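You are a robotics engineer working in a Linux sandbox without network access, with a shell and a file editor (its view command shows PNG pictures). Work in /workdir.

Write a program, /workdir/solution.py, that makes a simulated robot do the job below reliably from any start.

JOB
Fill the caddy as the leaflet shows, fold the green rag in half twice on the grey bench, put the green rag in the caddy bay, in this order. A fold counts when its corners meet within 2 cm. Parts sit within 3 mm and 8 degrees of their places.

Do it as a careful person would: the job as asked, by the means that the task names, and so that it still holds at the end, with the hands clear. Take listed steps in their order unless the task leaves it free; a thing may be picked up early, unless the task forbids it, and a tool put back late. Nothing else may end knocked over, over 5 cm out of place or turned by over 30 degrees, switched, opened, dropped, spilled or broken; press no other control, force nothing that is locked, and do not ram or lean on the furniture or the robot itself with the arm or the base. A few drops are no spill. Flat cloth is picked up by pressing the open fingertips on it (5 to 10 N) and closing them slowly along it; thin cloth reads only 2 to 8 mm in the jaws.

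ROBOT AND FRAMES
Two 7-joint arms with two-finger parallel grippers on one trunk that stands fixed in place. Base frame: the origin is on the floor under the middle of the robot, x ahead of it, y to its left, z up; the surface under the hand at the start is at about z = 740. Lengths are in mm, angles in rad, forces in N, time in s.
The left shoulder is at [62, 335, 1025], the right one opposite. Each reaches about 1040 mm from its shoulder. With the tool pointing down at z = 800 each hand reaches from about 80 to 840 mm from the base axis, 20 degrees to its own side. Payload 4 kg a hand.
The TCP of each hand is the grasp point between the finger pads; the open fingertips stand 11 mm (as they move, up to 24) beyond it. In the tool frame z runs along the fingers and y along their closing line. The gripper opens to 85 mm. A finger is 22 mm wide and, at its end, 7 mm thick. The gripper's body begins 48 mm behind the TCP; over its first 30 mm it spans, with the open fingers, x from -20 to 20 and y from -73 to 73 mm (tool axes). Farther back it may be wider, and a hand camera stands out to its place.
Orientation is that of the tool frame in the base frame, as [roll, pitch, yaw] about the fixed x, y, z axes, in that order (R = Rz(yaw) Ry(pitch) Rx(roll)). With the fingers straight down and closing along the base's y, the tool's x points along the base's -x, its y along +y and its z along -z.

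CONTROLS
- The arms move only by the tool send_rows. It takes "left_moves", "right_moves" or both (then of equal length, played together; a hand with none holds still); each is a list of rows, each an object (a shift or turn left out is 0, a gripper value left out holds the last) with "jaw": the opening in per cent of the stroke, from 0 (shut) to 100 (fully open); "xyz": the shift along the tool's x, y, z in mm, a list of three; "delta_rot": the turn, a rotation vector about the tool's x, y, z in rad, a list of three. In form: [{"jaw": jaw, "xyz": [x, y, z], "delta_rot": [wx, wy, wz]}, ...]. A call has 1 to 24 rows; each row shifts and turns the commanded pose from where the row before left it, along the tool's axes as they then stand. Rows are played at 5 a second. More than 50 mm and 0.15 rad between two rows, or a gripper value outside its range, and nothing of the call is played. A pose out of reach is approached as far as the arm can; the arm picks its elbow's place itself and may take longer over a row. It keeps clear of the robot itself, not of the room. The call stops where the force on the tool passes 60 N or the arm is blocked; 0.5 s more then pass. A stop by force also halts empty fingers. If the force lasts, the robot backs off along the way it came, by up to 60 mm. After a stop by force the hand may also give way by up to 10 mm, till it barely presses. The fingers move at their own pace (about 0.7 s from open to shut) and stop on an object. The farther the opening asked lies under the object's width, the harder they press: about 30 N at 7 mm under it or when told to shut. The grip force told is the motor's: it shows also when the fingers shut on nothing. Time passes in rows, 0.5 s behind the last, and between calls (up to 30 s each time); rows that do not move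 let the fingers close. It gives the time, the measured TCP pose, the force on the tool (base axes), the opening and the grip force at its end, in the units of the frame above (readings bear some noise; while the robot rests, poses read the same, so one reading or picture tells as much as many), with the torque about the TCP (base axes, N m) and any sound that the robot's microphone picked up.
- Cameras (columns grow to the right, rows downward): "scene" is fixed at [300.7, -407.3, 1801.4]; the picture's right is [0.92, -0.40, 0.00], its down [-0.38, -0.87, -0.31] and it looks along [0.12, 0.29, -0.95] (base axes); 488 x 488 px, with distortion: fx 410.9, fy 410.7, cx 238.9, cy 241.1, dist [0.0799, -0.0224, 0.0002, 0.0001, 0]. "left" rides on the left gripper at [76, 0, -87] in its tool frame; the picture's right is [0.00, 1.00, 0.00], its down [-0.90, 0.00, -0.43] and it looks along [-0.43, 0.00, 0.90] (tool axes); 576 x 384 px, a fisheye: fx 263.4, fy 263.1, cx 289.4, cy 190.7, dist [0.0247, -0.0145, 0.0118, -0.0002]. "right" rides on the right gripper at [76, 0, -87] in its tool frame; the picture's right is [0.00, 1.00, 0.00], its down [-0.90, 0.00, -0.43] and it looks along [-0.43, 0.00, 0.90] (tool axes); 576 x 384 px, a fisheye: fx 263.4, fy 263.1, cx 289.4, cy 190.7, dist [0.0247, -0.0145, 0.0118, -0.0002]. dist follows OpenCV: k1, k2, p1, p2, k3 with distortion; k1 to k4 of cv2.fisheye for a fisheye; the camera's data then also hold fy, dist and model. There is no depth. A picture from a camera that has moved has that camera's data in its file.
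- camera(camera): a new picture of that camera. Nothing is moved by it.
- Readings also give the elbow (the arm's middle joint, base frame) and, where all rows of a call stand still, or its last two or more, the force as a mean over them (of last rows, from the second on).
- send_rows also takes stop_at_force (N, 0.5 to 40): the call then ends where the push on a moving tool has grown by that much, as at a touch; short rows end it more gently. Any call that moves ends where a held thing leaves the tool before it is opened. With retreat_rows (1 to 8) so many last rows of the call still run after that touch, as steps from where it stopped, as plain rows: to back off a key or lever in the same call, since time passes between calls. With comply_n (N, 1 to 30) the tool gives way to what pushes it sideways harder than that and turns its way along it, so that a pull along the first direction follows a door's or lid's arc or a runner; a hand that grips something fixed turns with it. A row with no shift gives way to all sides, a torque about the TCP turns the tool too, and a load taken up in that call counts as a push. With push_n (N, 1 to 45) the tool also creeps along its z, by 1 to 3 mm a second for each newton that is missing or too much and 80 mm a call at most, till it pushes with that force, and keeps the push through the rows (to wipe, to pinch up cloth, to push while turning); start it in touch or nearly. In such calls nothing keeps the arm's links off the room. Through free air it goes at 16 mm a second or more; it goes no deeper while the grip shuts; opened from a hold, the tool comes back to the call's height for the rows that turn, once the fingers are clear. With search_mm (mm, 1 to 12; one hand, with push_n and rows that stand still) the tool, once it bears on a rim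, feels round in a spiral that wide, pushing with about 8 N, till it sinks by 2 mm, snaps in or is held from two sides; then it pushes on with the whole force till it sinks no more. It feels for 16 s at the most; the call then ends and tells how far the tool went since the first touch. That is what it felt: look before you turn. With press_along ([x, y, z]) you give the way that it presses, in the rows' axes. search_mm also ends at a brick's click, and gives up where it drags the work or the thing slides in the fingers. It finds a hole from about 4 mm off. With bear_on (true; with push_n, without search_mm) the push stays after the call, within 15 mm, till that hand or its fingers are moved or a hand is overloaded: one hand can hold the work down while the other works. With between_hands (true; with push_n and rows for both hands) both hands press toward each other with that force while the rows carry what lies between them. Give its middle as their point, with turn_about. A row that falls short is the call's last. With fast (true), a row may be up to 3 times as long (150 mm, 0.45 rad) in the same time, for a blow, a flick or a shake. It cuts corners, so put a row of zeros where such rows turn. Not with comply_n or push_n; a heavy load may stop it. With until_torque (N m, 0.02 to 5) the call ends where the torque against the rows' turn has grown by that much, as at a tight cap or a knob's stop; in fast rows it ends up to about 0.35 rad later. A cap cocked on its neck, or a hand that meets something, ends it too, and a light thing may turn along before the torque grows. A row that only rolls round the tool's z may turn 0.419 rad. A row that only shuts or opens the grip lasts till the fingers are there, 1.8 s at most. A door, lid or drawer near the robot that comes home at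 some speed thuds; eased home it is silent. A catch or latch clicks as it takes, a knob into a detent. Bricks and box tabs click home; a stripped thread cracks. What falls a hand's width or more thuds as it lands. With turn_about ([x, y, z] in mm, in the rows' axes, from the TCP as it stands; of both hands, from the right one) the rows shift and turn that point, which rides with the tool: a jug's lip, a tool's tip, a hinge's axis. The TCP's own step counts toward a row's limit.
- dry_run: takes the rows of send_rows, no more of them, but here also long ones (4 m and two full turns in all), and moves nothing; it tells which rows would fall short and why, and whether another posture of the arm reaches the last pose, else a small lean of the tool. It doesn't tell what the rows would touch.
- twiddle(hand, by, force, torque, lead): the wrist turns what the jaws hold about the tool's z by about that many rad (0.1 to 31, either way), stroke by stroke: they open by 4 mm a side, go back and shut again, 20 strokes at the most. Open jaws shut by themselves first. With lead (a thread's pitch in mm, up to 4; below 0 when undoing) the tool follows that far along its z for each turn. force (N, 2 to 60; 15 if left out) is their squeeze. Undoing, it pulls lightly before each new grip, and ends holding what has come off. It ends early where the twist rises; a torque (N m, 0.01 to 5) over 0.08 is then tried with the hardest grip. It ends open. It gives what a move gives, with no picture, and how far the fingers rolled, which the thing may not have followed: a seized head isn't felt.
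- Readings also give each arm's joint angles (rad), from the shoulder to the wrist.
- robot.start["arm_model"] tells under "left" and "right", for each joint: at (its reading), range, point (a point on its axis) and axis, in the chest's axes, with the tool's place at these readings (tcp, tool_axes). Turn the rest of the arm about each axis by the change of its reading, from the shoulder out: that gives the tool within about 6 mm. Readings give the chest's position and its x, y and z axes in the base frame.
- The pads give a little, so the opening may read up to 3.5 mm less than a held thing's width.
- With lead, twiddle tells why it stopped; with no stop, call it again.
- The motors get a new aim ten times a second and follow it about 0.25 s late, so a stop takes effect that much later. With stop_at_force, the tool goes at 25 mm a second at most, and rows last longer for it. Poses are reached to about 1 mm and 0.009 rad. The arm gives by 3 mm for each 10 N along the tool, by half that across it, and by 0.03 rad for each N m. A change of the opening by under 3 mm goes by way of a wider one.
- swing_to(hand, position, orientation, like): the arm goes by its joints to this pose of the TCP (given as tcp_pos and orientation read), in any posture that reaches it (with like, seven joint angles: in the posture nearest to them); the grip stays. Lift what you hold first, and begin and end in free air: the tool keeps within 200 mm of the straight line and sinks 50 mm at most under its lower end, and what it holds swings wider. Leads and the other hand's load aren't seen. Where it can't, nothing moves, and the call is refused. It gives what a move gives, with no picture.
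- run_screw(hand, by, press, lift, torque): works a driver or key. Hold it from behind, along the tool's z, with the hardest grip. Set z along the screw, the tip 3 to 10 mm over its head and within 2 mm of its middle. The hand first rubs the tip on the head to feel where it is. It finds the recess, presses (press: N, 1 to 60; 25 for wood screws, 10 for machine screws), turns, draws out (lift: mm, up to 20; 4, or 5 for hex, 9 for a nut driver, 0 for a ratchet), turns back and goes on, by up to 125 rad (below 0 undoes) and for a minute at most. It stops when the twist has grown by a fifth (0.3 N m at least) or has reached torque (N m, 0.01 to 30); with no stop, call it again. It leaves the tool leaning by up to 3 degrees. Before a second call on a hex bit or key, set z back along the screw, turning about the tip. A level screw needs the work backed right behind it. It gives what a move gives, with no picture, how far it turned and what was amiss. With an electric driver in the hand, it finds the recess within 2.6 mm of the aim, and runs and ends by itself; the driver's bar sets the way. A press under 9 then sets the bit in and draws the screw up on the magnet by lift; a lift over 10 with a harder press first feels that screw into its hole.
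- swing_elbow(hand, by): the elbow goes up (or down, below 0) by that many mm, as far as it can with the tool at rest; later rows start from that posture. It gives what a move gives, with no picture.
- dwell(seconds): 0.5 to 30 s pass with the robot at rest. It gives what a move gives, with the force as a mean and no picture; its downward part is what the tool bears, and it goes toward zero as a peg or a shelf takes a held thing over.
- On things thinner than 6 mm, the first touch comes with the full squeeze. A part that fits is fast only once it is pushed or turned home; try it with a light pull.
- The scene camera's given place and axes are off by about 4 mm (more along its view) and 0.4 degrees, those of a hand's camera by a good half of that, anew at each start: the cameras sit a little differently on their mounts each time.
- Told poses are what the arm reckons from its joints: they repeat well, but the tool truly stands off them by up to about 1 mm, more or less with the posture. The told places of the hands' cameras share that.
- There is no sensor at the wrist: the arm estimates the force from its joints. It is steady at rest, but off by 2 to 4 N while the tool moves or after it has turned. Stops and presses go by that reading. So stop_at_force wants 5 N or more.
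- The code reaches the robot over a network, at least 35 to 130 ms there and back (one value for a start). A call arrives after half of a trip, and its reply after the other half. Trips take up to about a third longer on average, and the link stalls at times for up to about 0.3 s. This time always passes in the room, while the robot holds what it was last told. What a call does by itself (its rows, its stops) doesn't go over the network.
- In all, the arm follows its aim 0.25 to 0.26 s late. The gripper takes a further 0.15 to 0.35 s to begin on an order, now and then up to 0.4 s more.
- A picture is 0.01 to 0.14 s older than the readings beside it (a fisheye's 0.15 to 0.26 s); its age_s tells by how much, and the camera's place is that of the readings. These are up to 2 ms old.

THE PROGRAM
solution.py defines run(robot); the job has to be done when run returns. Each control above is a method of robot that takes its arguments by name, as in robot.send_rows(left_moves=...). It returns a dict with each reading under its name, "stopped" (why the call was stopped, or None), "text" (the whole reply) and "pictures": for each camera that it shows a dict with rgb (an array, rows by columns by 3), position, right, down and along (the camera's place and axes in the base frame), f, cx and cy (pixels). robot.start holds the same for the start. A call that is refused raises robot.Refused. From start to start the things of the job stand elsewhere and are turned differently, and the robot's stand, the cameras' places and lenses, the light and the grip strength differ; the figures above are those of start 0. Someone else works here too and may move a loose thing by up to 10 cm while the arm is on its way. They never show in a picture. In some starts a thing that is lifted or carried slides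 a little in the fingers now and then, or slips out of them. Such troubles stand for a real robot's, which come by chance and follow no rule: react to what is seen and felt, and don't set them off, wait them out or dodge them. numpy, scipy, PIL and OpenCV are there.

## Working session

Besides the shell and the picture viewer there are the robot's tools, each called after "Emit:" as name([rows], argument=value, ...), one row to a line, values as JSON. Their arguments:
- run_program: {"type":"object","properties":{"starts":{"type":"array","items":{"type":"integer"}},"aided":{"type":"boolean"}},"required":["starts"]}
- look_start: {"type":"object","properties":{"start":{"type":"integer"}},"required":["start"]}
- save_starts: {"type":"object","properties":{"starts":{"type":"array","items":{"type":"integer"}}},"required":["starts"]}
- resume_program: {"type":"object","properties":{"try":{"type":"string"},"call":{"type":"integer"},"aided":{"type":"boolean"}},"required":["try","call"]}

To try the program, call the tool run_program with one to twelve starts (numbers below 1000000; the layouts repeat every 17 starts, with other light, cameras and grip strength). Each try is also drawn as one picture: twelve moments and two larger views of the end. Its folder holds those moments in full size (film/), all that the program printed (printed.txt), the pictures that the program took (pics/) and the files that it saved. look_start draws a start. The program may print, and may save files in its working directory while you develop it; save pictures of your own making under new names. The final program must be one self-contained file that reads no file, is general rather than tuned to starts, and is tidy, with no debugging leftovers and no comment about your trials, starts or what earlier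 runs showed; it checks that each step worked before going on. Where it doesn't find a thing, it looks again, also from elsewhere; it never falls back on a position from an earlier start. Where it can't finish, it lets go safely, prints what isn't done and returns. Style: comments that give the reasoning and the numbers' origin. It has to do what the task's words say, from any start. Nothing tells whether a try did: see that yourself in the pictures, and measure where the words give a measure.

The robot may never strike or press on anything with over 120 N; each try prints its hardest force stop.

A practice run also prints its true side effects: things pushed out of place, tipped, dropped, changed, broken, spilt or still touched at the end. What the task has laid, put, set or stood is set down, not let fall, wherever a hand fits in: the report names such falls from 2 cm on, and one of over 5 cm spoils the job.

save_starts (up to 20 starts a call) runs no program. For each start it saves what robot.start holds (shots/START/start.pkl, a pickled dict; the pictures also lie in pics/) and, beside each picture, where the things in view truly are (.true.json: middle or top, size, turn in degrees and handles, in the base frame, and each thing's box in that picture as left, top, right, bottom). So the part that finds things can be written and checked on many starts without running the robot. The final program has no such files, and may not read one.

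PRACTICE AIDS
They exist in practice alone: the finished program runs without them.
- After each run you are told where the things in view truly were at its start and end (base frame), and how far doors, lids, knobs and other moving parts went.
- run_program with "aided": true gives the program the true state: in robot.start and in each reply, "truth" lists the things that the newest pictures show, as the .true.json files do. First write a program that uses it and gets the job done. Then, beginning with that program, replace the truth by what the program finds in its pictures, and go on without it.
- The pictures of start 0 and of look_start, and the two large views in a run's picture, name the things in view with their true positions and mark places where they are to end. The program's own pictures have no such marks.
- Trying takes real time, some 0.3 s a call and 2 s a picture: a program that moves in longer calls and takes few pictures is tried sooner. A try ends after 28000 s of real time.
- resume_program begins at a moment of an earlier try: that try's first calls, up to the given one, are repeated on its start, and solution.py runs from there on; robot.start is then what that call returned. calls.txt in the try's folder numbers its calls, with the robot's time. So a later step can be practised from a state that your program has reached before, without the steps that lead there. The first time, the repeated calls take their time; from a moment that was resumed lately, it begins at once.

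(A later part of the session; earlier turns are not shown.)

```bash
cd /workdir/dev; wc -l p*.py dbg_*.py t_*.py; cat p50_rag.py | head -520
```

```text
   200 p10_geom.py
   360 p20_motion.py
   239 p30_sight.py
   191 p35_things.py
   214 p38_site.py
   346 p40_parts.py
   779 p50_rag.py
   779 p50_test.py
    38 p60_run.py
    21 dbg_parts.py
    39 dbg_rag.py
    14 t_clear.py
    30 t_drag.py
    14 t_fold2.py
    10 t_full.py
    33 t_guard.py
    26 t_land.py
    13 t_loop.py
     6 t_parts.py
    10 t_rag.py
    20 t_scoop.py
    15 t_site.py
    10 t_stow.py
    27 t_survey.py
  3434 total


# ---------------------------------------------------------- seeing the rag

# The rag's print: six cells a side, each a green field and then a pale line, so
# that one of any two opposite edges ends in a pale hem.
RAG, CELL, LINE = 297.0, 49.5, 7.0


def tints(view):
    """Log ratios green/red and green/blue, zero on grey things, and log brightness."""
    rgb = cv2.GaussianBlur(view.rgb.astype(np.float32), (0, 0), 0.7) + 6
    red, green, blue = np.moveaxis(np.log(rgb), 2, 0)
    a, b = green - red, green - blue
    grey = (np.abs(a) < 0.22) & (np.abs(b) < 0.25) & (rgb[..., 1] > 60)
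    return a - np.median(a[grey]), b - np.median(b[grey]), green


class Corner:
    """One of the rag's own corners, with its edges ahead and back along the outline."""

    def __init__(self, p, ahead, back):
        self.p, self.ahead, self.back = p, ahead, back


class Sheet:
    """The rag as one picture shows it, mapped onto the surface under it."""

    def __init__(self, view, z=BENCH + 2):
        self.view, self.z = view, z
        a, b, brightness = tints(view)
        self.green, self.pale = np.minimum(a, b), b + brightness / 2
        origin = np.array([100.0, -600.0, z])
        x, y = np.meshgrid(np.arange(900.0), np.arange(1400.0), indexing="ij")
        green = self.read(self.green, origin + np.dstack([x, y, 0 * x]))
        core = cv2.erode((green > 0.14).astype(np.uint8), np.ones((9, 9))) > 0
        if core.sum() < 800:
            raise Trouble("the rag is not in view")
        self.level = float(np.median(green[core]))
        mask = cv2.morphologyEx((green > 0.45 * self.level).astype(np.uint8), cv2.MORPH_OPEN,
                                np.ones((3, 3)))
        mask = cv2.morphologyEx(mask, cv2.MORPH_CLOSE,  # bridges the pale lines
                                cv2.getStructuringElement(cv2.MORPH_ELLIPSE, (21, 21)))
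        line = max(cv2.findContours(mask, cv2.RETR_EXTERNAL, cv2.CHAIN_APPROX_NONE)[0],
                   key=cv2.contourArea)
        self.area = cv2.contourArea(line)
        self.origin, self.mask = origin, cv2.drawContours(0 * mask, [line], 0, 1, -1)
        rows, columns = np.nonzero(self.mask[::2, ::2])
        self.points = origin + 2.0 * np.column_stack([rows, columns, 0 * rows])
        self.middle = self.points.mean(0)
        ring = ndimage.gaussian_filter1d(line[:, 0, ::-1].astype(float), 1.5, axis=0, mode="wrap")
        if cv2.contourArea(ring.astype(np.float32), True) < 0:
            ring = ring[::-1]
        ring = np.vstack([ring, ring[:1]])
        run = np.append(0, np.cumsum(np.linalg.norm(np.diff(ring, axis=0), axis=1)))
        at = np.arange(0, run[-1], 2.0)  # anticlockwise, a point every 2 mm
        self.outline = origin + np.column_stack([np.interp(at, run, ring[:, 0]),
                                                 np.interp(at, run, ring[:, 1]), 0 * at])

    @property
    def cut_off(self):
        """Whether it runs out of the picture or under a hand."""
        beyond = self.outline + 0.08 * (self.outline - self.middle)
        return (self.read(self.view.clear, beyond) < 0.5).mean() > 0.06

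    def read(self, image, points):
        return sample(image, self.view.project(points))

    def profile(self, image, p, u, steps, half_width):
        """Values at p + steps * u, as the median over a band across u."""
        across = np.arange(-half_width, half_width + 1, 2.0)[:, None, None] * np.cross(UP, u)
        return np.median(self.read(image, p + np.asarray(steps)[:, None] * u + across), axis=0)

    def along(self, i):
        return self.outline[np.asarray(i) % len(self.outline)]

    def end(self, u):
        """The farthest point along u, and the way into the cloth from there."""
        p = self.outline[np.argmax(self.outline @ u)]
        near = self.points[np.linalg.norm(self.points - p, axis=1) < 55]
        return p, unit(near.mean(0) - p)

    def corners(self):
        """Square bends of the outline where the print starts as it does at an edge."""
        def edge(i, j):
            points = self.along(np.arange(i, j, np.sign(j - i)))
            _, spread, axes = np.linalg.svd(points - points.mean(0), full_matrices=False)
            way = axes[0] * np.sign(axes[0] @ (points[-1] - points[0]))
            return points.mean(0), way, spread[1] / np.sqrt(len(points))

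        def cell(p, u, v):
            g = self.profile(self.green, p + 22 * u, v, np.arange(64.0), 15)
            return (min(g[6:35].min(), g[55:].max()) - g[39:52].min()) / max(np.median(g[6:35]), 0.05)

        i = np.arange(len(self.outline))
        a, b = self.along(i + 12) - self.outline, self.along(i - 12) - self.outline
        inner = np.arctan2(np.cross(a, b)[:, 2], (a * b).sum(1)) % (2 * np.pi)
        found = []
        for k in i[(inner == ndimage.minimum_filter1d(inner, 15, mode="wrap")) & (inner < 2.1)]:
            (p, u, bent_u), (q, v, bent_v) = edge(k + 3, k + 26), edge(k - 3, k - 26)
            if abs(u @ v) > 0.35 or max(bent_u, bent_v) > 2.2:
                continue
            p = p + u * np.linalg.solve(np.column_stack([u, -v])[:2], (q - p)[:2])[0]
            if min(cell(p, u, v), cell(p, v, u)) > 0.35 and norm(p - self.outline[k]) < 9:
                found.append(Corner(p, u, v))
        return found

    def covers(self, points):
        return sample(self.mask, (np.asarray(points) - self.origin)[..., 1::-1]) > 0

    def runs(self):
        """Stretches of the outline that follow a thread, as (first, last) index.

        There the pale lines meet the outline squarely and a cell apart.
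        """
        count = len(self.outline)
        i = np.arange(count)
        tangent = self.along(i + 8) - self.along(i - 8)
        tangent /= np.linalg.norm(tangent, axis=1)[:, None]
        depth = np.arange(5, 34, 4.0)[:, None]
        bands = np.array([self.read(self.green, self.outline[:, None] + depth * way[:, None])
                          for way in np.cross(UP, tangent) + np.multiply.outer([0, -0.17, 0.17], tangent)])
        pale, field = bands.max(2).min(0), np.median(bands[0], axis=1)
        beside = np.minimum(np.roll(field, 7), np.roll(field, -7))
        lines = i[(pale == ndimage.minimum_filter1d(pale, 21, mode="wrap")) & (pale < 0.72 * beside)
                  & (beside > 0.6 * self.level)]

        def linked(a, b):
            chord = self.along(b) - self.along(a)
            return (abs(norm(chord) - CELL) < 9 and (b - a) % count < 32
                    and min(unit(chord) @ tangent[a], unit(chord) @ tangent[b]) > 0.95)

        def reach(a, step):
            beyond = self.along(a + step * np.arange(26)) - self.along(a)
            straight = np.abs(np.cross(beyond, tangent[a % count])[:, 2]) < 4 + np.arange(26) / 8
            return a + step * (np.argmin(np.append(straight, False)) - 1)

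        links = {a: b for a, b in zip(lines, np.roll(lines, -1)) if linked(a, b)}
        found = []
        for first in set(links) - set(links.values()):
            last = first
            while last in links:
                last = links[last]
            found.append((reach(first, -1), reach(first + (last - first) % count, 1)))
        return found

    def inset(self, i, step, ridge):
        """The first place from outline point i on where a pinch has both fingers on the cloth."""
        inward = np.cross(UP, ridge)
        fingers = np.array([way * 26 * inward + x * ridge for way in (-1, 1) for x in (-8, 8)])
        for k in range(9, 40):
            p = self.along(i + step * k) + 32 * inward
            if self.covers(p + fingers).all():
                return p
        return None

    def pale_line(self, p, u, within=9):
        """The middle of the pale line that crosses the way u near p, or None."""
        steps = np.arange(-within - 6, within + 6.1, 0.5)
        g = ndimage.gaussian_filter1d(self.profile(self.green, p, u, steps, 14), 3)
        k = int(np.argmin(g))
        if abs(steps[k]) > within or g[k] > 0.72 * min(g[:k].max(), g[k:].max()):
            return None
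        return p + steps[k] * u

    def border(self, p, u, half_width=14):
        """Where the green ends on the way u from p, a point within 40 mm of that edge."""
        steps = np.arange(-40, 40, 0.5)
        g = self.profile(self.green, p, u, steps, half_width)
        green = np.nonzero(g > 0.62 * self.level)[0]
        if not len(green):
            raise Trouble("the rag's edge is not where its outline is")
        return p + steps[green.max()] * u

    def near_corner(self, guess, out, n):
        """The green's corner near a guess, where an end facing `out` meets the edge facing -n."""
        p, q = self.border(guess + 35 * n, out, 24), self.border(guess - 35 * out, -n, 24)
        return p + n * ((q - p) @ n)

    def rim(self, p, u):
        """Where the cloth ends on the way u from p: a pale hem may lie outside the green.

        The hem is 0.2 paler than the ground beyond it; blur carries 2 mm past any edge.
        """
        border, steps = self.border(p, u, 12), np.arange(0, 20, 0.5)
        pale = self.profile(self.pale, border, u, steps, 12)
        return border + (steps[np.argmax(pale < pale[-8:].mean() + 0.08)] - 2) * u

    def hemmed(self, a, b):
        """Whether the edge that runs anticlockwise from a to b ends in a pale hem."""
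        out = np.cross(unit(b - a), UP)
        widths = [(self.rim(p, out) - self.border(p, out, 12)) @ out for p in np.linspace(a, b, 14)[2:-2]]
        return np.median(widths) > 0.6 * LINE

    def breadth(self, p, u):
        """How broad the folded cloth is along u through p, a point midway."""
        return float((self.rim(p + RAG / 4 * u, u) - self.rim(p - RAG / 4 * u, -u)) @ u)

    def rectangle(self):
        """Middle, long axis, the two side lengths and the share of it that is green."""
        middle, size, angle = cv2.minAreaRect(self.outline[:, :2].astype(np.float32))
        axis = heading(np.radians(angle) + (np.pi / 2 if size[1] > size[0] else 0))
        return at_height(middle, self.z), axis, max(size), min(size), self.area / np.prod(size)

    def midline(self, first, last):
        """Ends of the middle line that runs beside a stretch of the outline.

        None unless that is a whole free edge and the cloth is flat to well beyond
        the line: full width, square corners and the printed lines at their pitch.
        """
        if last - first < 125:
            return None
        edge = self.along(np.arange(first + 8, last - 7))
        e = unit(edge[-20:].mean(0) - edge[:20].mean(0))
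        n = np.cross(UP, e)
        local = (self.points - edge.mean(0)) @ np.column_stack([e, n])
        low, high = np.percentile(local[(local[:, 1] > 20) & (local[:, 1] < 200), 0], [0.5, 99.5])
        covered = ((local > [low, 0]) & (local < [high, 220])).all(1).sum() * 4 / ((high - low) * 220)
        if abs(high - low - (RAG - LINE)) > 13 or covered < 0.93:
            return None
        a, b = (edge.mean(0) + x * e for x in (low, high))
        hem = self.hemmed(a, b)
        ends = []
        for corner, out in ((a, -e), (b, e)):
            cut = ((self.near_corner(corner, out, n) - self.outline) @ unit(out - n)).min()
            p = self.border(corner - 27 * out, -n) - LINE / 2 * n
            # Neither a corner that is tucked under nor a deep far flap would drop open.
            if cut > 5 or not self.covers([p + 235 * n]).all():
                return None
            for _ in range(3):
                p = self.pale_line(p + CELL * n, n, 6)
                if p is None:
                    return None
            # The middle is one border of the third line: the one away from the hem.
            ends.append(self.rim(p + 20 * n, out) - n * (20 + (LINE if hem else -LINE) / 2))
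        return ends if abs(norm(ends[1] - ends[0]) - RAG) < 16 else None


# -------------------------------------------------------- handling the rag

class Hold:
    """A pinch at a point: the fingertips slide and raise a pleat along `ridge`."""

    WIDTH = 48.0

    def __init__(self, hand, p, ridge, tilt=np.zeros(3)):
        self.hand, self.p = hand, p
        side = angle_of(ridge)
        self.side = side + np.pi * (abs(wrap(side - hand.bearing(p))) > 2.5)
        self.leaning = {"along": self.side, "tilt": tilt}

        def place(R):  # a leaning fingertip touches with a corner, 11 mm off its middle
            return p + 4 * UP - R @ [-11 * np.clip(R[2, 0] / 0.15, -1, 1), 0, finger_length(self.WIDTH)]

        self.down = Goal(*hand.least_lean(place, self.side, **self.leaning), speed=60)

    def approach(self, height):
        return [self.hand.tip_at(self.p + height * UP, self.side, jaw=self.WIDTH, tilt=self.leaning["tilt"]),
                self.hand.tip_at(self.p + 30 * UP, self.side, **self.leaning), self.down]


class RagWork:
    """Spreads the rag, folds it twice and lays it in the bay."""

    PLEAT = 24.0  # half of a pinch's opening stands between the pads
    # So far the cloth juts over the bench's side to be gripped. In a crease the inner
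    # layers end a centimetre short of the outer ones, so a crease must jut farther.
    JUT, CREASE_JUT = 24.0, 33.0
    INSET = 23.0  # from the cloth's side to the middle of a pad that is wholly on it
    # Jaw readings: a layer squeezes to 1.1 mm, and a pleat or a folded edge has two.
    HELD, FIRM, PLAIN = 1.4, 1.8, 2.7
    GROUND = ("bench", "bay", "next table")

    def __init__(self, rig, site):
        self.rig, self.site = rig, site
        self.left, self.right = rig.hands
        self.rounds = 0  # counts the fresh beginnings, so that each differs from the last
        self.tries = 0  # how often it may yet be hung from its near edge
        self.doubled = ()  # the hands that last found a flap under their end of that edge

    # The free part of the bench: left of the caddy, and not too near the left shoulder.
    near = property(lambda self: max(self.site.front + 35, 330))
    low = property(lambda self: self.site.caddy.left)
    high = property(lambda self: self.site.left)
    mid = property(lambda self: min(self.low + 235, (self.low + self.high) / 2 + 5))
    # In front of the bench, where cloth can hang; the robot's own stand ends at x = 165.
    brink = property(lambda self: max(self.site.front - 45, 178))

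    # -- moves

    def look_down(self, hand, x, y, distance, side=0.0, z=BENCH + 2):
        for aside in (0, 50, 100):  # the right hand gives way to the left arm
            goal = hand.aim(np.array([x, y - aside, BENCH]), distance, side)
            with contextlib.suppress(Blocked):
                try:
                    hand.go(hand.shifted(UP * max(900 - hand.tip[2], 0), jaw=60), goal)
                except Blocked:
                    hand.travel(goal, jaw=60)
                return Sheet(hand.look(), z)
        raise Trouble(f"the {hand.name} hand cannot look at the rag")

    def make_room(self, room):
        """The right hand waits high up, so far right of the caddy's left end."""
        right = self.right
        aside = right.tip_at(np.array([self.near + 60, max(self.low - room, -520), 1050]), 0.6, jaw=60)
        if norm(right.p - aside.p) > 20:
            try:
                right.go(right.shifted(UP * max(930 - right.tip[2], 0) - 20 * LEFT), aside)
            except Blocked:
                self.site.retreat()
                right.travel(aside)

    def see(self, x, y, distance, room=170, z=BENCH + 2):
        self.make_room(room)
        return self.look_down(self.left, x, y, distance, z=z)

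    def find(self):
        """A picture of the whole rag, wherever it has come to lie."""
        front = self.site.front
        for x, y in ((self.near + 155, self.mid), self.site.caddy.t[:2], (front + 420, self.mid),
                     (front + 400, self.high + 60)):
            with contextlib.suppress(Trouble):
                sheet = self.see(x, y, 510, 170 + max(self.mid - y, 0))
                if sheet.cut_off:
                    x, y = sheet.middle[:2]
                    with contextlib.suppress(Trouble):
                        sheet = self.see(max(x, self.near + 60), y, 510, 170 + max(self.mid - y, 0))
                return sheet
        raise Trouble("the rag is nowhere to be seen")

    def holds(self, choice):
        """Holds for (hand, place, ridge, tilt), on the bench or in the bay; raises Blocked if unfit."""
        holds = []
        for hand, p, *way in choice:
            on_table = p[0] > self.site.front + 275 and p[1] < self.high + 150
            if p[0] < self.site.front + 25 or (p[1] > self.high - 25 and not on_table):
                raise Blocked("there is no bench under the fingers")
            holds.append(Hold(hand, at_height(p, BENCH + Caddy.FLOOR * self.site.caddy.covers(p)), *way))
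        return holds

    def approach(self, holds):
        height = 220 if max(hold.hand.tip[2] for hold in holds) > BENCH + 120 else 45
        return self.rig.rows({hold.hand: hold.approach(height) for hold in holds}, self.GROUND)

    def pinch(self, holds, push):
        """Close on the cloth and lift it a little."""
        rig, hands = self.rig, [hold.hand for hold in holds]
        stopped = rig.send(self.approach(holds))
        if stopped:
            raise Trouble(stopped)
        closing = [{"jaw": 100 * width / Hand.STROKE} for width in (*np.linspace(Hold.WIDTH, 0, 9), 0)]
        rig.send(dict.fromkeys(hands, closing[:1] * 3), push_n=push)
        rig.send(dict.fromkeys(hands, closing), push_n=push)
        rig.send(rig.rows({hand: [hand.shifted(18 * UP, 70)] for hand in hands}, list(self.site.solids)))
        rig.send(dict.fromkeys(hands, [{"jaw": 0}]))

    def take(self, choices, firm=HELD):
        """Pinch at the first choice that the hands can reach; tells whether there was one.

        A miss is tried again with more push, within the 5 to 10 N that the task tells.
        """
        for choice in choices:
            with contextlib.suppress(Blocked):
                holds = self.holds(choice)
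                self.approach(holds)
                break
        else:
            return False
        self.pinch(holds, 6.5)
        for hold, push in itertools.product(holds, (8, 9.5)):
            if hold.hand.width < firm:
                hold.hand.grip(Hold.WIDTH)
                self.pinch([hold], push)
        if min(hold.hand.width for hold in holds) < firm:
            raise Trouble("the fingers missed the cloth")
        return True

    def let_go(self, *hands, sweep=2 * UP, width=32):
        """Open and rise; a sweep first tips a standing crease over."""
        self.rig.send({hand: [{"jaw": 100 * width / Hand.STROKE}] for hand in hands})
        self.rig.go({hand: [hand.shifted(sweep, 80), hand.shifted(sweep + 70 * UP)] for hand in hands},
                    touching=self.GROUND)

    def slip_off(self, hand):
        """Open a little and draw a slanted hand back from under the cloth."""
        hand.grip(13)
        back = -40 * hand.R[:, 2]
        hand.go(hand.shifted(back, 50), hand.shifted(back + 60 * UP), touching=self.GROUND)

    @staticmethod
    def apart(span):
        """The lean that keeps the hands' bodies clear of each other at a span."""
        return float(np.interp(span, [90, 200], [0.36, 0.0]))

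    def across(self, a, b):
        """The choice, if any, of pinches for both hands at two points with the pleats on their line.

        The left arm can reach over the right one, but not the other way round.
        """
        a, b = sorted((a, b), key=lambda p: -p @ heading(1.0))
        e, lean = unit(a - b), self.apart(norm(a - b))
        if e @ heading(1.0) > 0.2 and norm(a - b) > 90:
            yield (self.left, a, e, toward(-e, lean)), (self.right, b, e, toward(e, lean))

    def abreast(self, span, *places):
        """Both hands, `span` apart across the robot, with their middle through (x, y, height, speed).

        From where they stand they wheel round their middle, so the span is kept.
        """
        left, right = self.left, self.right
        stops = [(np.array([x, y, BENCH + z]), np.pi / 2, speed) for x, y, z, speed in places]
        middle, angle = (left.tip + right.tip) / 2, angle_of(left.tip - right.tip)
        for t in np.linspace(1, 0, int(abs(angle - np.pi / 2) / 0.4) + 2)[1:-1]:
            stops.insert(0, (middle + t * (stops[-len(places)][0] - middle),
                             angle + t * (np.pi / 2 - angle), places[0][3]))
        self.rig.go({hand: [hand.tip_at(p + way * span / 2 * heading(side), side, speed,
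                                        tilt=toward(-way * heading(side), self.apart(span)))
                            for p, side, speed in stops]
                     for hand, way in ((left, 1), (right, -1))}, touching=self.GROUND)

    def lane(self, span):
        """The y at which two hands so far apart work clear of the caddy."""
        return max(self.mid, self.low + 50 + span / 2)

    def lay_out(self, hang=245.0, end=None, left_at=None):
        """Lift what both hands hold, draw it taut and lay it down trailing, the hands at x = `end`.

        Cloth that lands on the bench gets its lower edge rolled under. So it is
        let down in front of the bench and drawn up over the edge, which combs it flat.
        """
        rig, left, right, front = self.rig, self.left, self.right, self.site.front
        span = max(norm(left.tip - right.tip) - 10, 88)
        rig.go({hand: [hand.shifted(70 * UP, 150)] for hand in rig.hands}, touching=self.GROUND)
        self.abreast(span, (self.near + 50, self.lane(span), hang + 55, 200))
        pull = [{"xyz": (left.R.T @ LEFT * 10).tolist()}] * int((430 - span) / 10 + 1)
        taut = rig.send({left: pull}, stop_at_force=5.5)
        span = max(norm(left.tip - right.tip) - 7, 88)
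        if not taut or min(left.width, right.width) < 0.6:
            raise Trouble("the rag slipped")
        last = self.lane(span) if left_at is None else left_at - span / 2
        # Where the bench stands close, the left arm's foot is in the right hand's way.
        for x, y in itertools.product(self.brink + np.array([0, 25, 90]), np.linspace(last, self.low + 40 + span / 2, 5)):
            with contextlib.suppress(Blocked):
                return self.abreast(span, (x, y, hang + 40, 180), (x, y, hang + 25, 25), (x, y, max(hang - 130, 65), 180),
                                    (x + 90, y + (last - y) / 3, 55, 160), (end or self.near + 275, last, 13, 160))
        raise Trouble("the hands find no way to lay the rag down")

    def recover(self):
        """Set down whatever the hands hold, on the free part of the bench, and lift them clear."""
        left, right = self.left, self.right
        aloft = [hand for hand in (right, left) if 0.5 < hand.width < 15 and hand.tip[2] > BENCH + 40]
        if len(aloft) == 2:
            with contextlib.suppress(Trouble):
                span = max(norm(left.tip - right.tip) - 10, 88)
                self.abreast(span, (self.near + 230, self.lane(span), 20, 150))
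                aloft = []
        for hand in self.rig.hands:
            if hand not in aloft[-1:]:
                hand.grip(36)
        for hand in aloft[-1:]:
            with contextlib.suppress(Trouble):
                self.site.retreat(but=hand)
                down = np.array([self.near + 200, self.mid, BENCH + 30])
                hand.travel(hand.tip_at(down + [-120, 0, 300], hand.bearing(down)))
                hand.go(hand.tip_at(down, speed=150))
            hand.grip(36)
        self.site.retreat()

    # -- clearing the caddy

    def pull_clear(self):
        """Lift the heap away if it lies against the caddy, which is held down: a tip may be caught on it."""
        left, right, caddy = self.left, self.right, self.site.caddy
        sheet = self.find()
        gaps = caddy.gap(sheet.points)
        if gaps.min() > 10:
            return
        contact, pin = sheet.points[gaps < gaps.min() + 10].mean(0), caddy.point(10, 0, Caddy.FLOOR)
        places = sheet.points[gaps > 35 + 15 * (self.rounds % 3)][::40]
        places = places[np.argsort(np.linalg.norm(places - contact, axis=1))]
        self.rounds += 1
        right.travel(right.tip_at(pin + 45 * UP, right.bearing(pin)), jaw=0)
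        right.go(right.tip_at(pin + UP, speed=50), touching=["bay"])
        self.rig.send({right: [{}] * 5}, push_n=22, bear_on=True)
        if not self.take([(left, p, heading(np.pi / 2 - turned))] for p in places for turned in (0, 0.8)):
            raise Trouble("the hand finds no place to take the rag")
        far = np.array([self.near + 200, self.high - 110, BENCH])
        left.go(left.tip_at(at_height(left.tip, BENCH + 150), speed=70),
                left.tip_at(at_height(left.tip, BENCH + 380)), touching=self.GROUND)
        left.go(left.tip_at((left.tip + far) / 2 + 90 * UP), left.tip_at(far + 25 * UP), touching=self.GROUND)
        self.let_go(left)
        right.go(right.shifted(100 * UP), touching=["bay"])
        self.site.retreat()

    # -- spreading

    def ends(self, sheet):
        """Choices for one pinch of the left hand: corners first, then ends, then anywhere."""
        turns = 2.4 * (self.rounds + np.arange(8))  # the golden angle spreads them evenly
        ends = [(c.p, unit(c.ahead + c.back)) for c in sheet.corners()][self.rounds % 3:]
        for p, inward in ends + [sheet.end(heading(angle)) for angle in turns]:
            yield [(self.left, p + 32 * inward, -inward)]
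        for p, angle in zip(np.random.default_rng(self.rounds).permutation(sheet.points), np.arange(60)):
            yield [(self.left, p, heading(angle))]

    def draw_out(self, choices):
        """Hang the rag from the left hand and draw it over the bench's front edge.

        Gives the way in which it was drawn; the hand still holds.
        """
        left, front = self.left, self.site.front
        if not self.take(choices, self.FIRM):
            raise Trouble("the hand finds no place to take the rag")
        # The rag hangs up to 390 mm long; the narrower the bench, the more it is drawn ahead.
        aside = min(335, self.high - self.low - 100)
        run = np.array([max(np.sqrt(450 ** 2 - aside ** 2), self.near + 250 - front), aside, 0])
        edge, brink = (np.array([x, self.low + 60, BENCH]) for x in (front, self.brink))
        over, side = np.array([self.near + 110, self.mid, 960]), angle_of(run)
        if left.tip[1] < self.low + 20:  # it must not be dragged through the caddy
            over[2] = BENCH + 420
```

```bash
cd /workdir/dev; sed -n 520,780p p50_rag.py; cat p60_run.py dbg_rag.py t_loop.py t_site.py
```

```text
            over[2] = BENCH + 420
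            lift = [left.shifted(60 * UP, 100), left.tip_at(at_height(left.tip, over[2]))]
        else:
            lift = [left.shifted(30 * UP + 30 * unit(over - left.tip), 100)]
        left.go(*lift, left.tip_at(over), touching=self.GROUND)
        left.raise_elbow()  # else it flips over where the hand passes close to the shoulder
        left.go(left.tip_at(edge + [110, 40, 400], side))
        if left.width < self.HELD:  # past the edge, a rag that creeps out would fall to the floor
            raise Trouble("the rag is slipping")
        left.go(left.tip_at(brink + 390 * UP, side), left.tip_at(brink + 150 * UP, side, 240),
                left.tip_at(edge + 0.25 * run + 80 * UP, side), left.tip_at(edge + run + 25 * UP, side))
        return unit(run)

    def tail(self, sheet, way):
        """Choices for the left hand at the end that has trailed."""
        tip, inward = sheet.end(-way)
        for angle in (0, 0.6, -0.6, np.pi):
            yield [(self.left, tip + 32 * inward, turn(UP * angle) @ -inward)]

    def beside_tail(self, sheet, way):
        """Choices for the right hand near the trailing corner, those well off the diagonal first."""
        tip, inward = sheet.end(-way)
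        for (deep, wide), sign, turned in itertools.product(
                ((80, 42), (70, 34), (58, 24), (45, 12), (32, 0)), (1, -1), (0, -0.5, 0.5)):
            p = tip + deep * inward + sign * wide * np.cross(inward, UP)
            ridge = heading(angle_of(way) + turned)
            if not wide or sheet.covers(p + np.outer([-28, 28], np.cross(UP, ridge))).all():
                yield [(self.right, p, ridge)]

    def apex(self, sheet):
        """Choices for the right hand at the corner that has trailed from the left hand's."""
        tip, inward = sheet.end(-AHEAD)
        edge = unit((self.left.tip - tip) * [1, 1, 0])
        place = tip + 22 * edge + 30 * np.cross(edge, UP) * np.sign(np.cross(edge, UP) @ inward)
        for angle, lean in ((0, 0), (0.4, 0), (0.8, 0.3), (1.3, 0.3)):
            ridge = turn(UP * angle) @ edge
            yield [(self.right, place, ridge, toward(ridge, lean))]

    def open_up(self, sheet):
        """Get two neighbouring corners into the hands and lay the rag down from them.

        Whatever hangs lowest is a corner, and it trails last when the rag is laid
        down. So hanging it from anywhere yields a corner for the left hand. Hung
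        taut between that and a place beside the opposite corner, the rag makes two
        flaps of unequal length; the longer one's tip is a neighbouring corner.
        """
        left, right = self.left, self.right
        choices = self.ends(sheet)
        if sheet.middle[1] < self.low + 60:
            self.make_room(600)
        for _ in range(4):
            way = self.draw_out(choices)
            sheet = self.look_down(right, *(left.tip - 250 * way)[:2], 400, 0.6)
            if (left.tip - sheet.end(-way)[0]) @ way > RAG - 32:  # else it is still tangled
                break
            self.make_room(170)
            self.let_go(left)
            choices = itertools.chain(self.tail(sheet, way), self.ends(sheet))
        else:
            return
        if self.take(self.beside_tail(sheet, way)):
            self.lay_out()
            if norm(left.tip - right.tip) > RAG - 55:  # else both hands are on one edge already
                self.let_go(right)
                if self.take(self.apex(self.look_down(right, self.near + 130, right.tip[1] + 60, 360, 0.6))):
                    self.lay_out()
        self.let_go(*[hand for hand in self.rig.hands if hand.width < 20])

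    @staticmethod
    def near_runs(sheet):
        """The outline's straight stretches that face the robot, the longest first."""
        for first, last in sorted(sheet.runs(), key=lambda run: run[0] - run[1]):
            e = unit(sheet.along(last) - sheet.along(first))
            if e[1] < -0.6:
                yield first, last, e

    def edge_holds(self, sheet):
        """Choices of pinches at both ends of the near edge, clear of a flap along its side."""
        for first, last, e in self.near_runs(sheet):
            a, b = sheet.inset(first, 1, e), sheet.inset(last, -1, e)
            if last - first > 85 and a is not None and b is not None:
                yield from self.across(a + 60 * e * (self.left in self.doubled),
                                       b - 60 * e * (self.right in self.doubled))

    def middle_holds(self, sheet):
        """Choices of pinches at both ends of the middle line, if the cloth is flat."""
        for first, last, e in self.near_runs(sheet):
            ends = sheet.midline(first, last)
            if ends:
                # The half that comes to lie on top trails 6 mm farther: it gets 3 mm less cloth.
                short = 3 * np.cross(e, UP)
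                yield from self.across(ends[0] + self.INSET * e + short, ends[1] - self.INSET * e + short)

    def spread(self):
        """Work the rag flat, till the hands hold its middle line.

        Once it is open, some tries are spent on hanging it from the edge that
        has trailed: each lets the folds along the other edge drop out.
        """
        while self.rig.readings["clock"] < PATIENCE:
            sheet = self.find()
            if self.take(self.middle_holds(sheet)):
                return
            self.tries -= 1
            if self.tries >= 0 and self.take(self.edge_holds(sheet)):
                self.doubled = [hand for hand in self.rig.hands if hand.width > self.PLAIN]
                self.lay_out()
                self.let_go(self.left, self.right)
            else:
                self.rounds, self.tries, self.doubled = self.rounds + 1, 5, ()
                self.open_up(sheet)
        raise Trouble("the rag could not be spread")

    # -- folding

    def fold_once(self):
        """Lift the flat cloth by its middle line: the halves hang side by side."""
        self.tries, hang = 0, RAG / 2 - self.PLEAT
        self.lay_out(hang, self.site.front + 55 + hang, self.high + self.JUT - self.INSET)
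        self.let_go(self.left, self.right, sweep=2 * UP + 40 * AHEAD, width=26)

    def half(self):
        """The once-folded rag: sheet, middle, and the way along the crease."""
        sheet = self.see(self.site.front + 130, self.high - 100, 300, room=600)
        middle, axis, long, short, filled = sheet.rectangle()
        e = axis * np.sign(axis[1])
        if not (RAG - 35 < long < RAG + 10 and RAG / 2 - 16 < short < RAG / 2 + 11 and filled > 0.87):
            raise Trouble(f"the first fold came out {long:.0f} by {short:.0f} mm")
        return sheet, middle, e

    def take_overhang(self, edge, out, jut):
        """Grip the cloth that juts over the bench at `edge`, one finger from below.

        On the bench a fingertip rides over the lowest layer; here it gets under all.
        """
        left, side, width = self.left, angle_of(np.cross(out, UP)), 80.0
        origin = at_height(edge + out * (self.high - edge[1]) / out[1], BENCH)

        def goal(y, z, width, speed):  # for the tip of the lower pad
            pad = origin + y * out + z * UP
            pose = left.least_lean(lambda R: pad - R @ [0, -width / 2, finger_length(width)], side,
                                   along=side, tilt=toward(-out, 0.9))
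            return Goal(*pose, jaw=width, speed=speed)

        under = max(-0.8 * jut - 18, -48)  # the slanted pad then passes beneath the cloth's edge
        left.go(goal(jut + 22, 170, width, 200), goal(jut + 22, 30, width, 200),
                goal(jut + 22, under, width, 100))
        left.go(goal(7, under, width, 50), goal(5, 2, width, 50),
                *[goal(5, 2, w, 50) for w in np.linspace(width, 0, 11)[1:]], touching=["bench"])
        left.grip(0)
        if left.width < self.HELD:
            raise Trouble("the fingers missed the rag's end")

    def rolled(self, point, way, roll, side, speed=90):
        """The goal for the left fingertips at a point, with the wrist tipped along a way."""
        return self.left.tip_at(point, side, speed, along=side, tilt=toward(-way, roll))

    def fold_again(self):
        """Carry the half's left end over onto the right one; gives that end and the way from it.

        It is first drawn out so far that the new crease comes to jut over the
        bench's side: only there can all four layers be gripped as they lie.
        """
        left = self.left
        sheet, middle, e = self.half()
        n = np.cross(e, UP)  # from the free edges to the crease
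        free, taken = (sheet.near_corner(middle + way * RAG / 2 * e - RAG / 4 * n, way * e, n) for way in (-1, 1))
        hemmed, end = sheet.hemmed(free + 25 * n, free + 135 * n), sheet.rim(free + 48 * n, -e)
        # Held 48 mm from the free edges, their corners are too short to flop over.
        self.take_overhang(taken + 48 * n, e, RAG - (self.high - end[1]) / e[1])
        side, across, length = left.side, (left.tip - taken) @ n, (left.tip - end) @ e
        origin = at_height(left.tip + e * (self.high - left.tip[1]) / e[1], BENCH)

        def at(x, y, z, roll):
            return self.rolled(origin + x * n + y * e + z * UP, e, roll, side)

        drawn = length - RAG / 2 + self.CREASE_JUT  # cloth between the bench's side and the fingers
        left.go(at(0, 15, 35, 0.7), at(0, 0.7 * drawn, 0.66 * drawn, 0.3), at(0, self.CREASE_JUT + 28, 120, 0.1),
                at(0, self.CREASE_JUT, 120, 0.0), touching=["bench"])
        sheet = Sheet(left.look())
        free = sheet.near_corner(origin + (drawn - length) * e - across * n, -e, n)
        end = sheet.rim(free + 48 * n, -e)
        origin = at_height(end, BENCH) + (across - 48) * n + (RAG - length) * e
        # The far corner hangs and lands first. Coming down from its side unrolls it.
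        left.go(at(16, 88, 100, -0.3), at(30, 40, 62, -0.8), at(21, 14, 40, -0.9), at(-5, 8, 32, -0.9),
                at(-5, 3, 17, -0.9), touching=["bench"])
        self.slip_off(left)
        sheet = self.see(self.site.front + 130, self.high - 50, 280, room=600, z=BENCH + 5)
        # The top layer's first line tells where that layer ends, whatever lies under it.
        line = sheet.pale_line(end - 20 * n + (CELL - LINE / 2 + LINE * (not hemmed) + 6) * e, e, 13)
        breadth = max(sheet.breadth(end + (RAG / 4 - 48) * n + y * e, n) for y in (25, 70))
        self.measures = (line if line is None else (line - end) @ e - 46 - LINE * (not hemmed), breadth)
        if line is None or breadth > RAG / 2 + 12:
            raise Trouble("the second fold's corners do not meet")
        return sheet.border(end + (RAG / 4 - 48) * n, -e, 40), e

    def fold(self):
        self.spread()
        self.fold_once()
        return self.fold_again()

    # -- stowing

    def bay_goals(self, hang):
        """The way down behind the bay's wall, over it and across the bay, the rag trailing."""
        caddy = self.site.caddy
        ways = sorted((heading(caddy.yaw + k * np.pi / 2) for k in (1, -1)), key=lambda u: -u @ heading(0.4))
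        stops = [(-125, hang + 45), (-125, hang + 12), (-85, hang + 5), (-40, hang - 22), (15, 48),
                 (hang - RAG / 4 - 14, 15)]
        for way in ways:
            with contextlib.suppress(Blocked):
                side = angle_of(way) - np.pi / 2
                goals = [self.rolled(caddy.bay + x * way + z * UP, way, 0.0, side) for x, z in stops]
                if min(self.rig.gap({self.left: self.left.balls(goal.p, goal.R, 32, laden=False)}, ["bay"])[0]
                       for goal in goals) > 3:
                    return way, goals
        raise Trouble("the hand does not fit into the bay")

    def carry(self, hang):
        """Bring the hanging rag before the bay; gives the way across the bay and the goals on it."""
        left, site, waiting = self.left, self.site, Goal(self.left.p, self.left.R)
        left.load = np.array([(x, 0, Hand.SHUT + hang - 22, 22) for x in range(-60, 61, 30)], float)
        try:
            left.travel(self.bay_goals(hang)[1][0])
            if not site.track_caddy(left.look()):
                left.travel(waiting)
                site.find_caddy()
                self.make_room(600)
                left.travel(self.bay_goals(hang)[1][0])
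        finally:
            left.load = np.empty((0, 4))
        return self.bay_goals(hang)

    def stow(self, end, out):
        """Take the folded rag by its last crease and lay it in the bay."""
        left = self.left
        crease = end + RAG / 2 * out  # it droops, and so seems nearer in a picture
        self.take_overhang(crease, out, crease[1] - self.high)
        hang = (left.tip - end) @ out
        left.go(self.rolled(left.tip + 55 * UP, out, 0.6, left.side),
                left.tip_at(left.tip + 170 * UP - 50 * out), left.tip_at(left.tip + 300 * UP - 120 * out),
                touching=["bench"])
        way, goals = self.carry(hang)
        left.go(*goals, touching=["bay"])
        self.let_go(left, sweep=36 * way + 24 * UP)

    def check_stowed(self):
        """Corners that miss each other by 2 cm widen the outline by half of that."""
        caddy = self.site.caddy
        sheet = Sheet(self.left.view(caddy.bay, 270, (0.0, -0.7, 0.7)), caddy.bay[2] + 5)
        _, _, long, short, filled = sheet.rectangle()
        self.measures = (long, short, filled)
        if not caddy.covers(sheet.outline, 4).all():
            raise Trouble("the rag is not all in the bay")
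        if not (short > RAG / 2 - 18 and long < RAG / 2 + 13 and filled > 0.86):
            raise Trouble(f"in the bay the rag measures {long:.0f} by {short:.0f} mm")

    def fold_and_stow(self):
        self.stow(*self.fold())
        self.check_stowed()


# ------------------------------------------------------------------ the job

def persist(site, step, let_go, tries):
    """Do a step. After a trouble the hands are freed, the caddy is sought and the step is begun anew."""
    for tries_left in reversed(range(tries)):
        try:
            return step()
        except Trouble as trouble:
            with contextlib.suppress(Trouble):
                let_go()
                site.retreat()
            if not tries_left or site.rig.readings["clock"] > PATIENCE:
                raise
            print(f"trying again: {trouble}")
            if site.caddy:
                with contextlib.suppress(Trouble):
                    site.find_caddy()


def run(robot):
    rig = Rig(robot)
    site = Site(rig)
    parts, rag = PartWork(rig, site), RagWork(rig, site)
    steps = (("find the bench and the caddy", site.survey, site.retreat, 4),
             ("clear the rag off the caddy", rag.pull_clear, rag.recover, 4),
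             ("fill the caddy", parts.fill, parts.let_go, 2),
             ("fold the rag twice and put it in the bay", rag.fold_and_stow, rag.recover, 20),
             ("check the filled caddy", parts.review, parts.let_go, 3))
    for i, (_, *step) in enumerate(steps):
        try:
            persist(site, *step)
        except Trouble as trouble:
            print(f"not done, as {trouble}: " + "; ".join(name for name, *_ in steps[i:]))
            return
    site.retreat()
    print("done")
def _take(s,r,holds,push):
    c=corners(s.rig); out=[]
    for h in holds:
        w=h.hand.width
        d=np.linalg.norm(c-h.hand.tip,axis=1); out.append(f"{h.hand.name[0].upper()} w{w} c{d.argmin()}@{d.min():.0f}")
    note(s.rig,'pinch',push,*out)
hook(RagWork,'pinch',_take)
hook(RagWork,'lay_out',lambda s,r,*a,**k: note(s.rig,f'laid span {norm(s.left.tip-s.right.tip):.0f} open {T(s.rig,"green rag")["lies_open"]}',s.left.width,s.right.width))
hook(RagWork,'draw_out',lambda s,r,*a: note(s.rig,f'drawn E{((s.left.tip-corners(s.rig))@r).max():.0f}'))
hook(RagWork,'open_up',before=lambda s,*a: note(s.rig,'OPEN'))
hook(RagWork,'pull_clear',lambda s,r: note(s.rig,'CLEAR',s.rounds))
def _half(s,r):
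    c=corners(s.rig); o=np.argsort(c[:,1]); out=[]
    under=s.__dict__.get('_near')
    for i,j in (o[:2],o[2:]):
        if under is not None and i not in under: i,j=j,i
        out.append((c[i]-c[j])[:2].astype(int).tolist())
    s._order=o
    note(s.rig,'HALF top-bottom',out,'z',(c[:,2]-740).astype(int).tolist(),np.round(r[0].rectangle()[2:4]))
hook(RagWork,'half',_half)
def _once(s):
    ends=[s.right.tip,s.left.tip]; e=unit((ends[1]-ends[0])*[1,1,0]); n=np.cross(e,UP)
    c=corners(s.rig); o=np.argsort(c@n)[:2]; s._near=list(o)
    note(s.rig,'FOLD1',round(angle_of(e),1),[round(float((ends[np.argmin([norm(p-c[i]) for p in ends])]-c[i])@n)) for i in np.argsort(c@n)])
def _once2(s,r):
    c=corners(s.rig); s._order=o=np.argsort(c[:,1]); note(s.rig,'F1',[round(norm((c[i]-c[j])[:2])) for i,j in (o[:2],o[2:])])
hook(RagWork,'fold_once',_once2,before=_once)
def _f2(s):
    c=corners(s.rig); o=s.__dict__.get('_order',np.arange(4))
    return f"fixed-moved {(c[o[:2]].mean(0)-c[o[2:]].mean(0)).round().astype(int).tolist()} "+spread4(s.rig)
hook(RagWork,'slip_off',lambda s,r,h,*a: note(s.rig,'off',_f2(s)),lambda s,h,*a: note(s.rig,'held',h.width,_f2(s)))
hook(RagWork,'fold_again',lambda s,r: note(s.rig,'F2',s.measures,'top',T(s.rig,'green rag')['top_z']))
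hook(RagWork,'carry',lambda s,r,h: note(s.rig,'BAY',round(h),s.left.width,spread4(s.rig)[:7]))
def _stowed(s,r,*a):
    t=T(s.rig,'green rag'); note(s.rig,'STOWED',spread4(s.rig),'centre',np.array(t['centre'])-s.site.caddy.bay,t.get('size'),t['lies_open'])
hook(RagWork,'stow',_stowed)
hook(RagWork,'check_stowed',lambda s,r: note(s.rig,'CHECKED',np.round(s.measures,2)))
hook(RagWork,'take_overhang',lambda s,r,e,o,j: note(s.rig,'OVER jut',round(j),s.left.width))
hook(RagWork,'abreast',lambda s,r,span,*p: len(p)>3 and (p[0][0]>s.brink or abs(p[0][1]-p[-1][1])>1) and note(s.rig,'via',round(p[0][0]-s.site.front),round(p[0][1]-p[-1][1])))

PATIENCE=VAR[0]
def run(robot):
    rig=Rig(robot); site=Site(rig); w=RagWork(rig,site)
    try:
        persist(site,site.survey,site.retreat,3); persist(site,w.pull_clear,w.recover,3); virtual_fill(site); note(rig,'FILLED')
        while rig.readings['clock']<PATIENCE-60:
            try: w.fold_and_stow()
            except Trouble as e: note(rig,'TROUBLE',e,getattr(w,'measures',None))
            if rig.readings['clock']>PATIENCE-200: break
            try: w.recover(); site.find_caddy()
            except Trouble as e: note(rig,'TROUBLE2',e)
    except Exception: print(_tb.format_exc()[-900:])
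_LAY=[[725, -20, 492, -81, -95, 811, -142, -83], [775, -70, 553, -85, 72, 873, -187, -80], [775, -70, 552, 28, 104, 870, -170, -71], [675, -170, 438, -218, 102, 762, -254, -90], [625, -20, 414, -33, 79, 701, -119, -96], [775, -170, 495, -194, 78, 813, -254, -79], [775, -70, 551, -118, -97, 847, -185, -100], [725, -120, 503, -161, 74, 818, -218, -100], [775, -120, 525, -154, 66, 852, -236, -95], [725, -120, 487, -159, 96, 739, -217, -86], [675, -220, 469, -215, -79, 762, -331, -86], [775, -120, 535, -97, -99, 825, -234, -91], [725, -70, 489, -94, 72, 779, -157, -92], [625, -70, 386, -133, 111, 710, -179, -76], [775, -170, 512, -195, -91, 857, -284, -96], [775, -70, 530, -130, 178, 853, -194, -90], [775, -120, 547, -159, -97, 853, -209, -107]]
def virtual_fill(site):
    site.filled=list(SHAPES); site.set_caddy(site.caddy.R,site.caddy.t)
def true_site(rig,k):
    bx,by,cx,cy,ca,lx,ly,la=_LAY[k]; site=Site(rig)
    site.front,site.left,site.wall=bx-415,by+620,by-620
    site.solids.update({"bench":[Box([bx,by,700],[830,1240,40])],"wall":[Box([700,site.wall-50,0],[2000,100,2500])],"next table":[Box([site.front+645,site.left+405,700],[800,800,40])]})
    site.set_caddy(turn(UP*np.radians(ca)),np.array([cx,cy,740.])); virtual_fill(site)
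    R=turn(UP*np.radians(la+90)); f=np.array([lx,ly,740.])-R[:,0]*67; leaning=R@axes_along(LEAFLET_UP)
    site.solids["leaflet"]=[Box(f+20*leaning[:,0],[40,420,297],leaning),Box(f+120*R[:,0],[150,420,100],R)]
    return site
def layout(rig):
    c=T(rig,'paint caddy')
    if c is None: rig.right.look(); c=T(rig,'paint caddy')
    return int(np.argmin([abs(l[2]-c['centre'][0])+abs(l[3]-c['centre'][1])+abs(l[4]-c['yaw']) for l in _LAY]))
```

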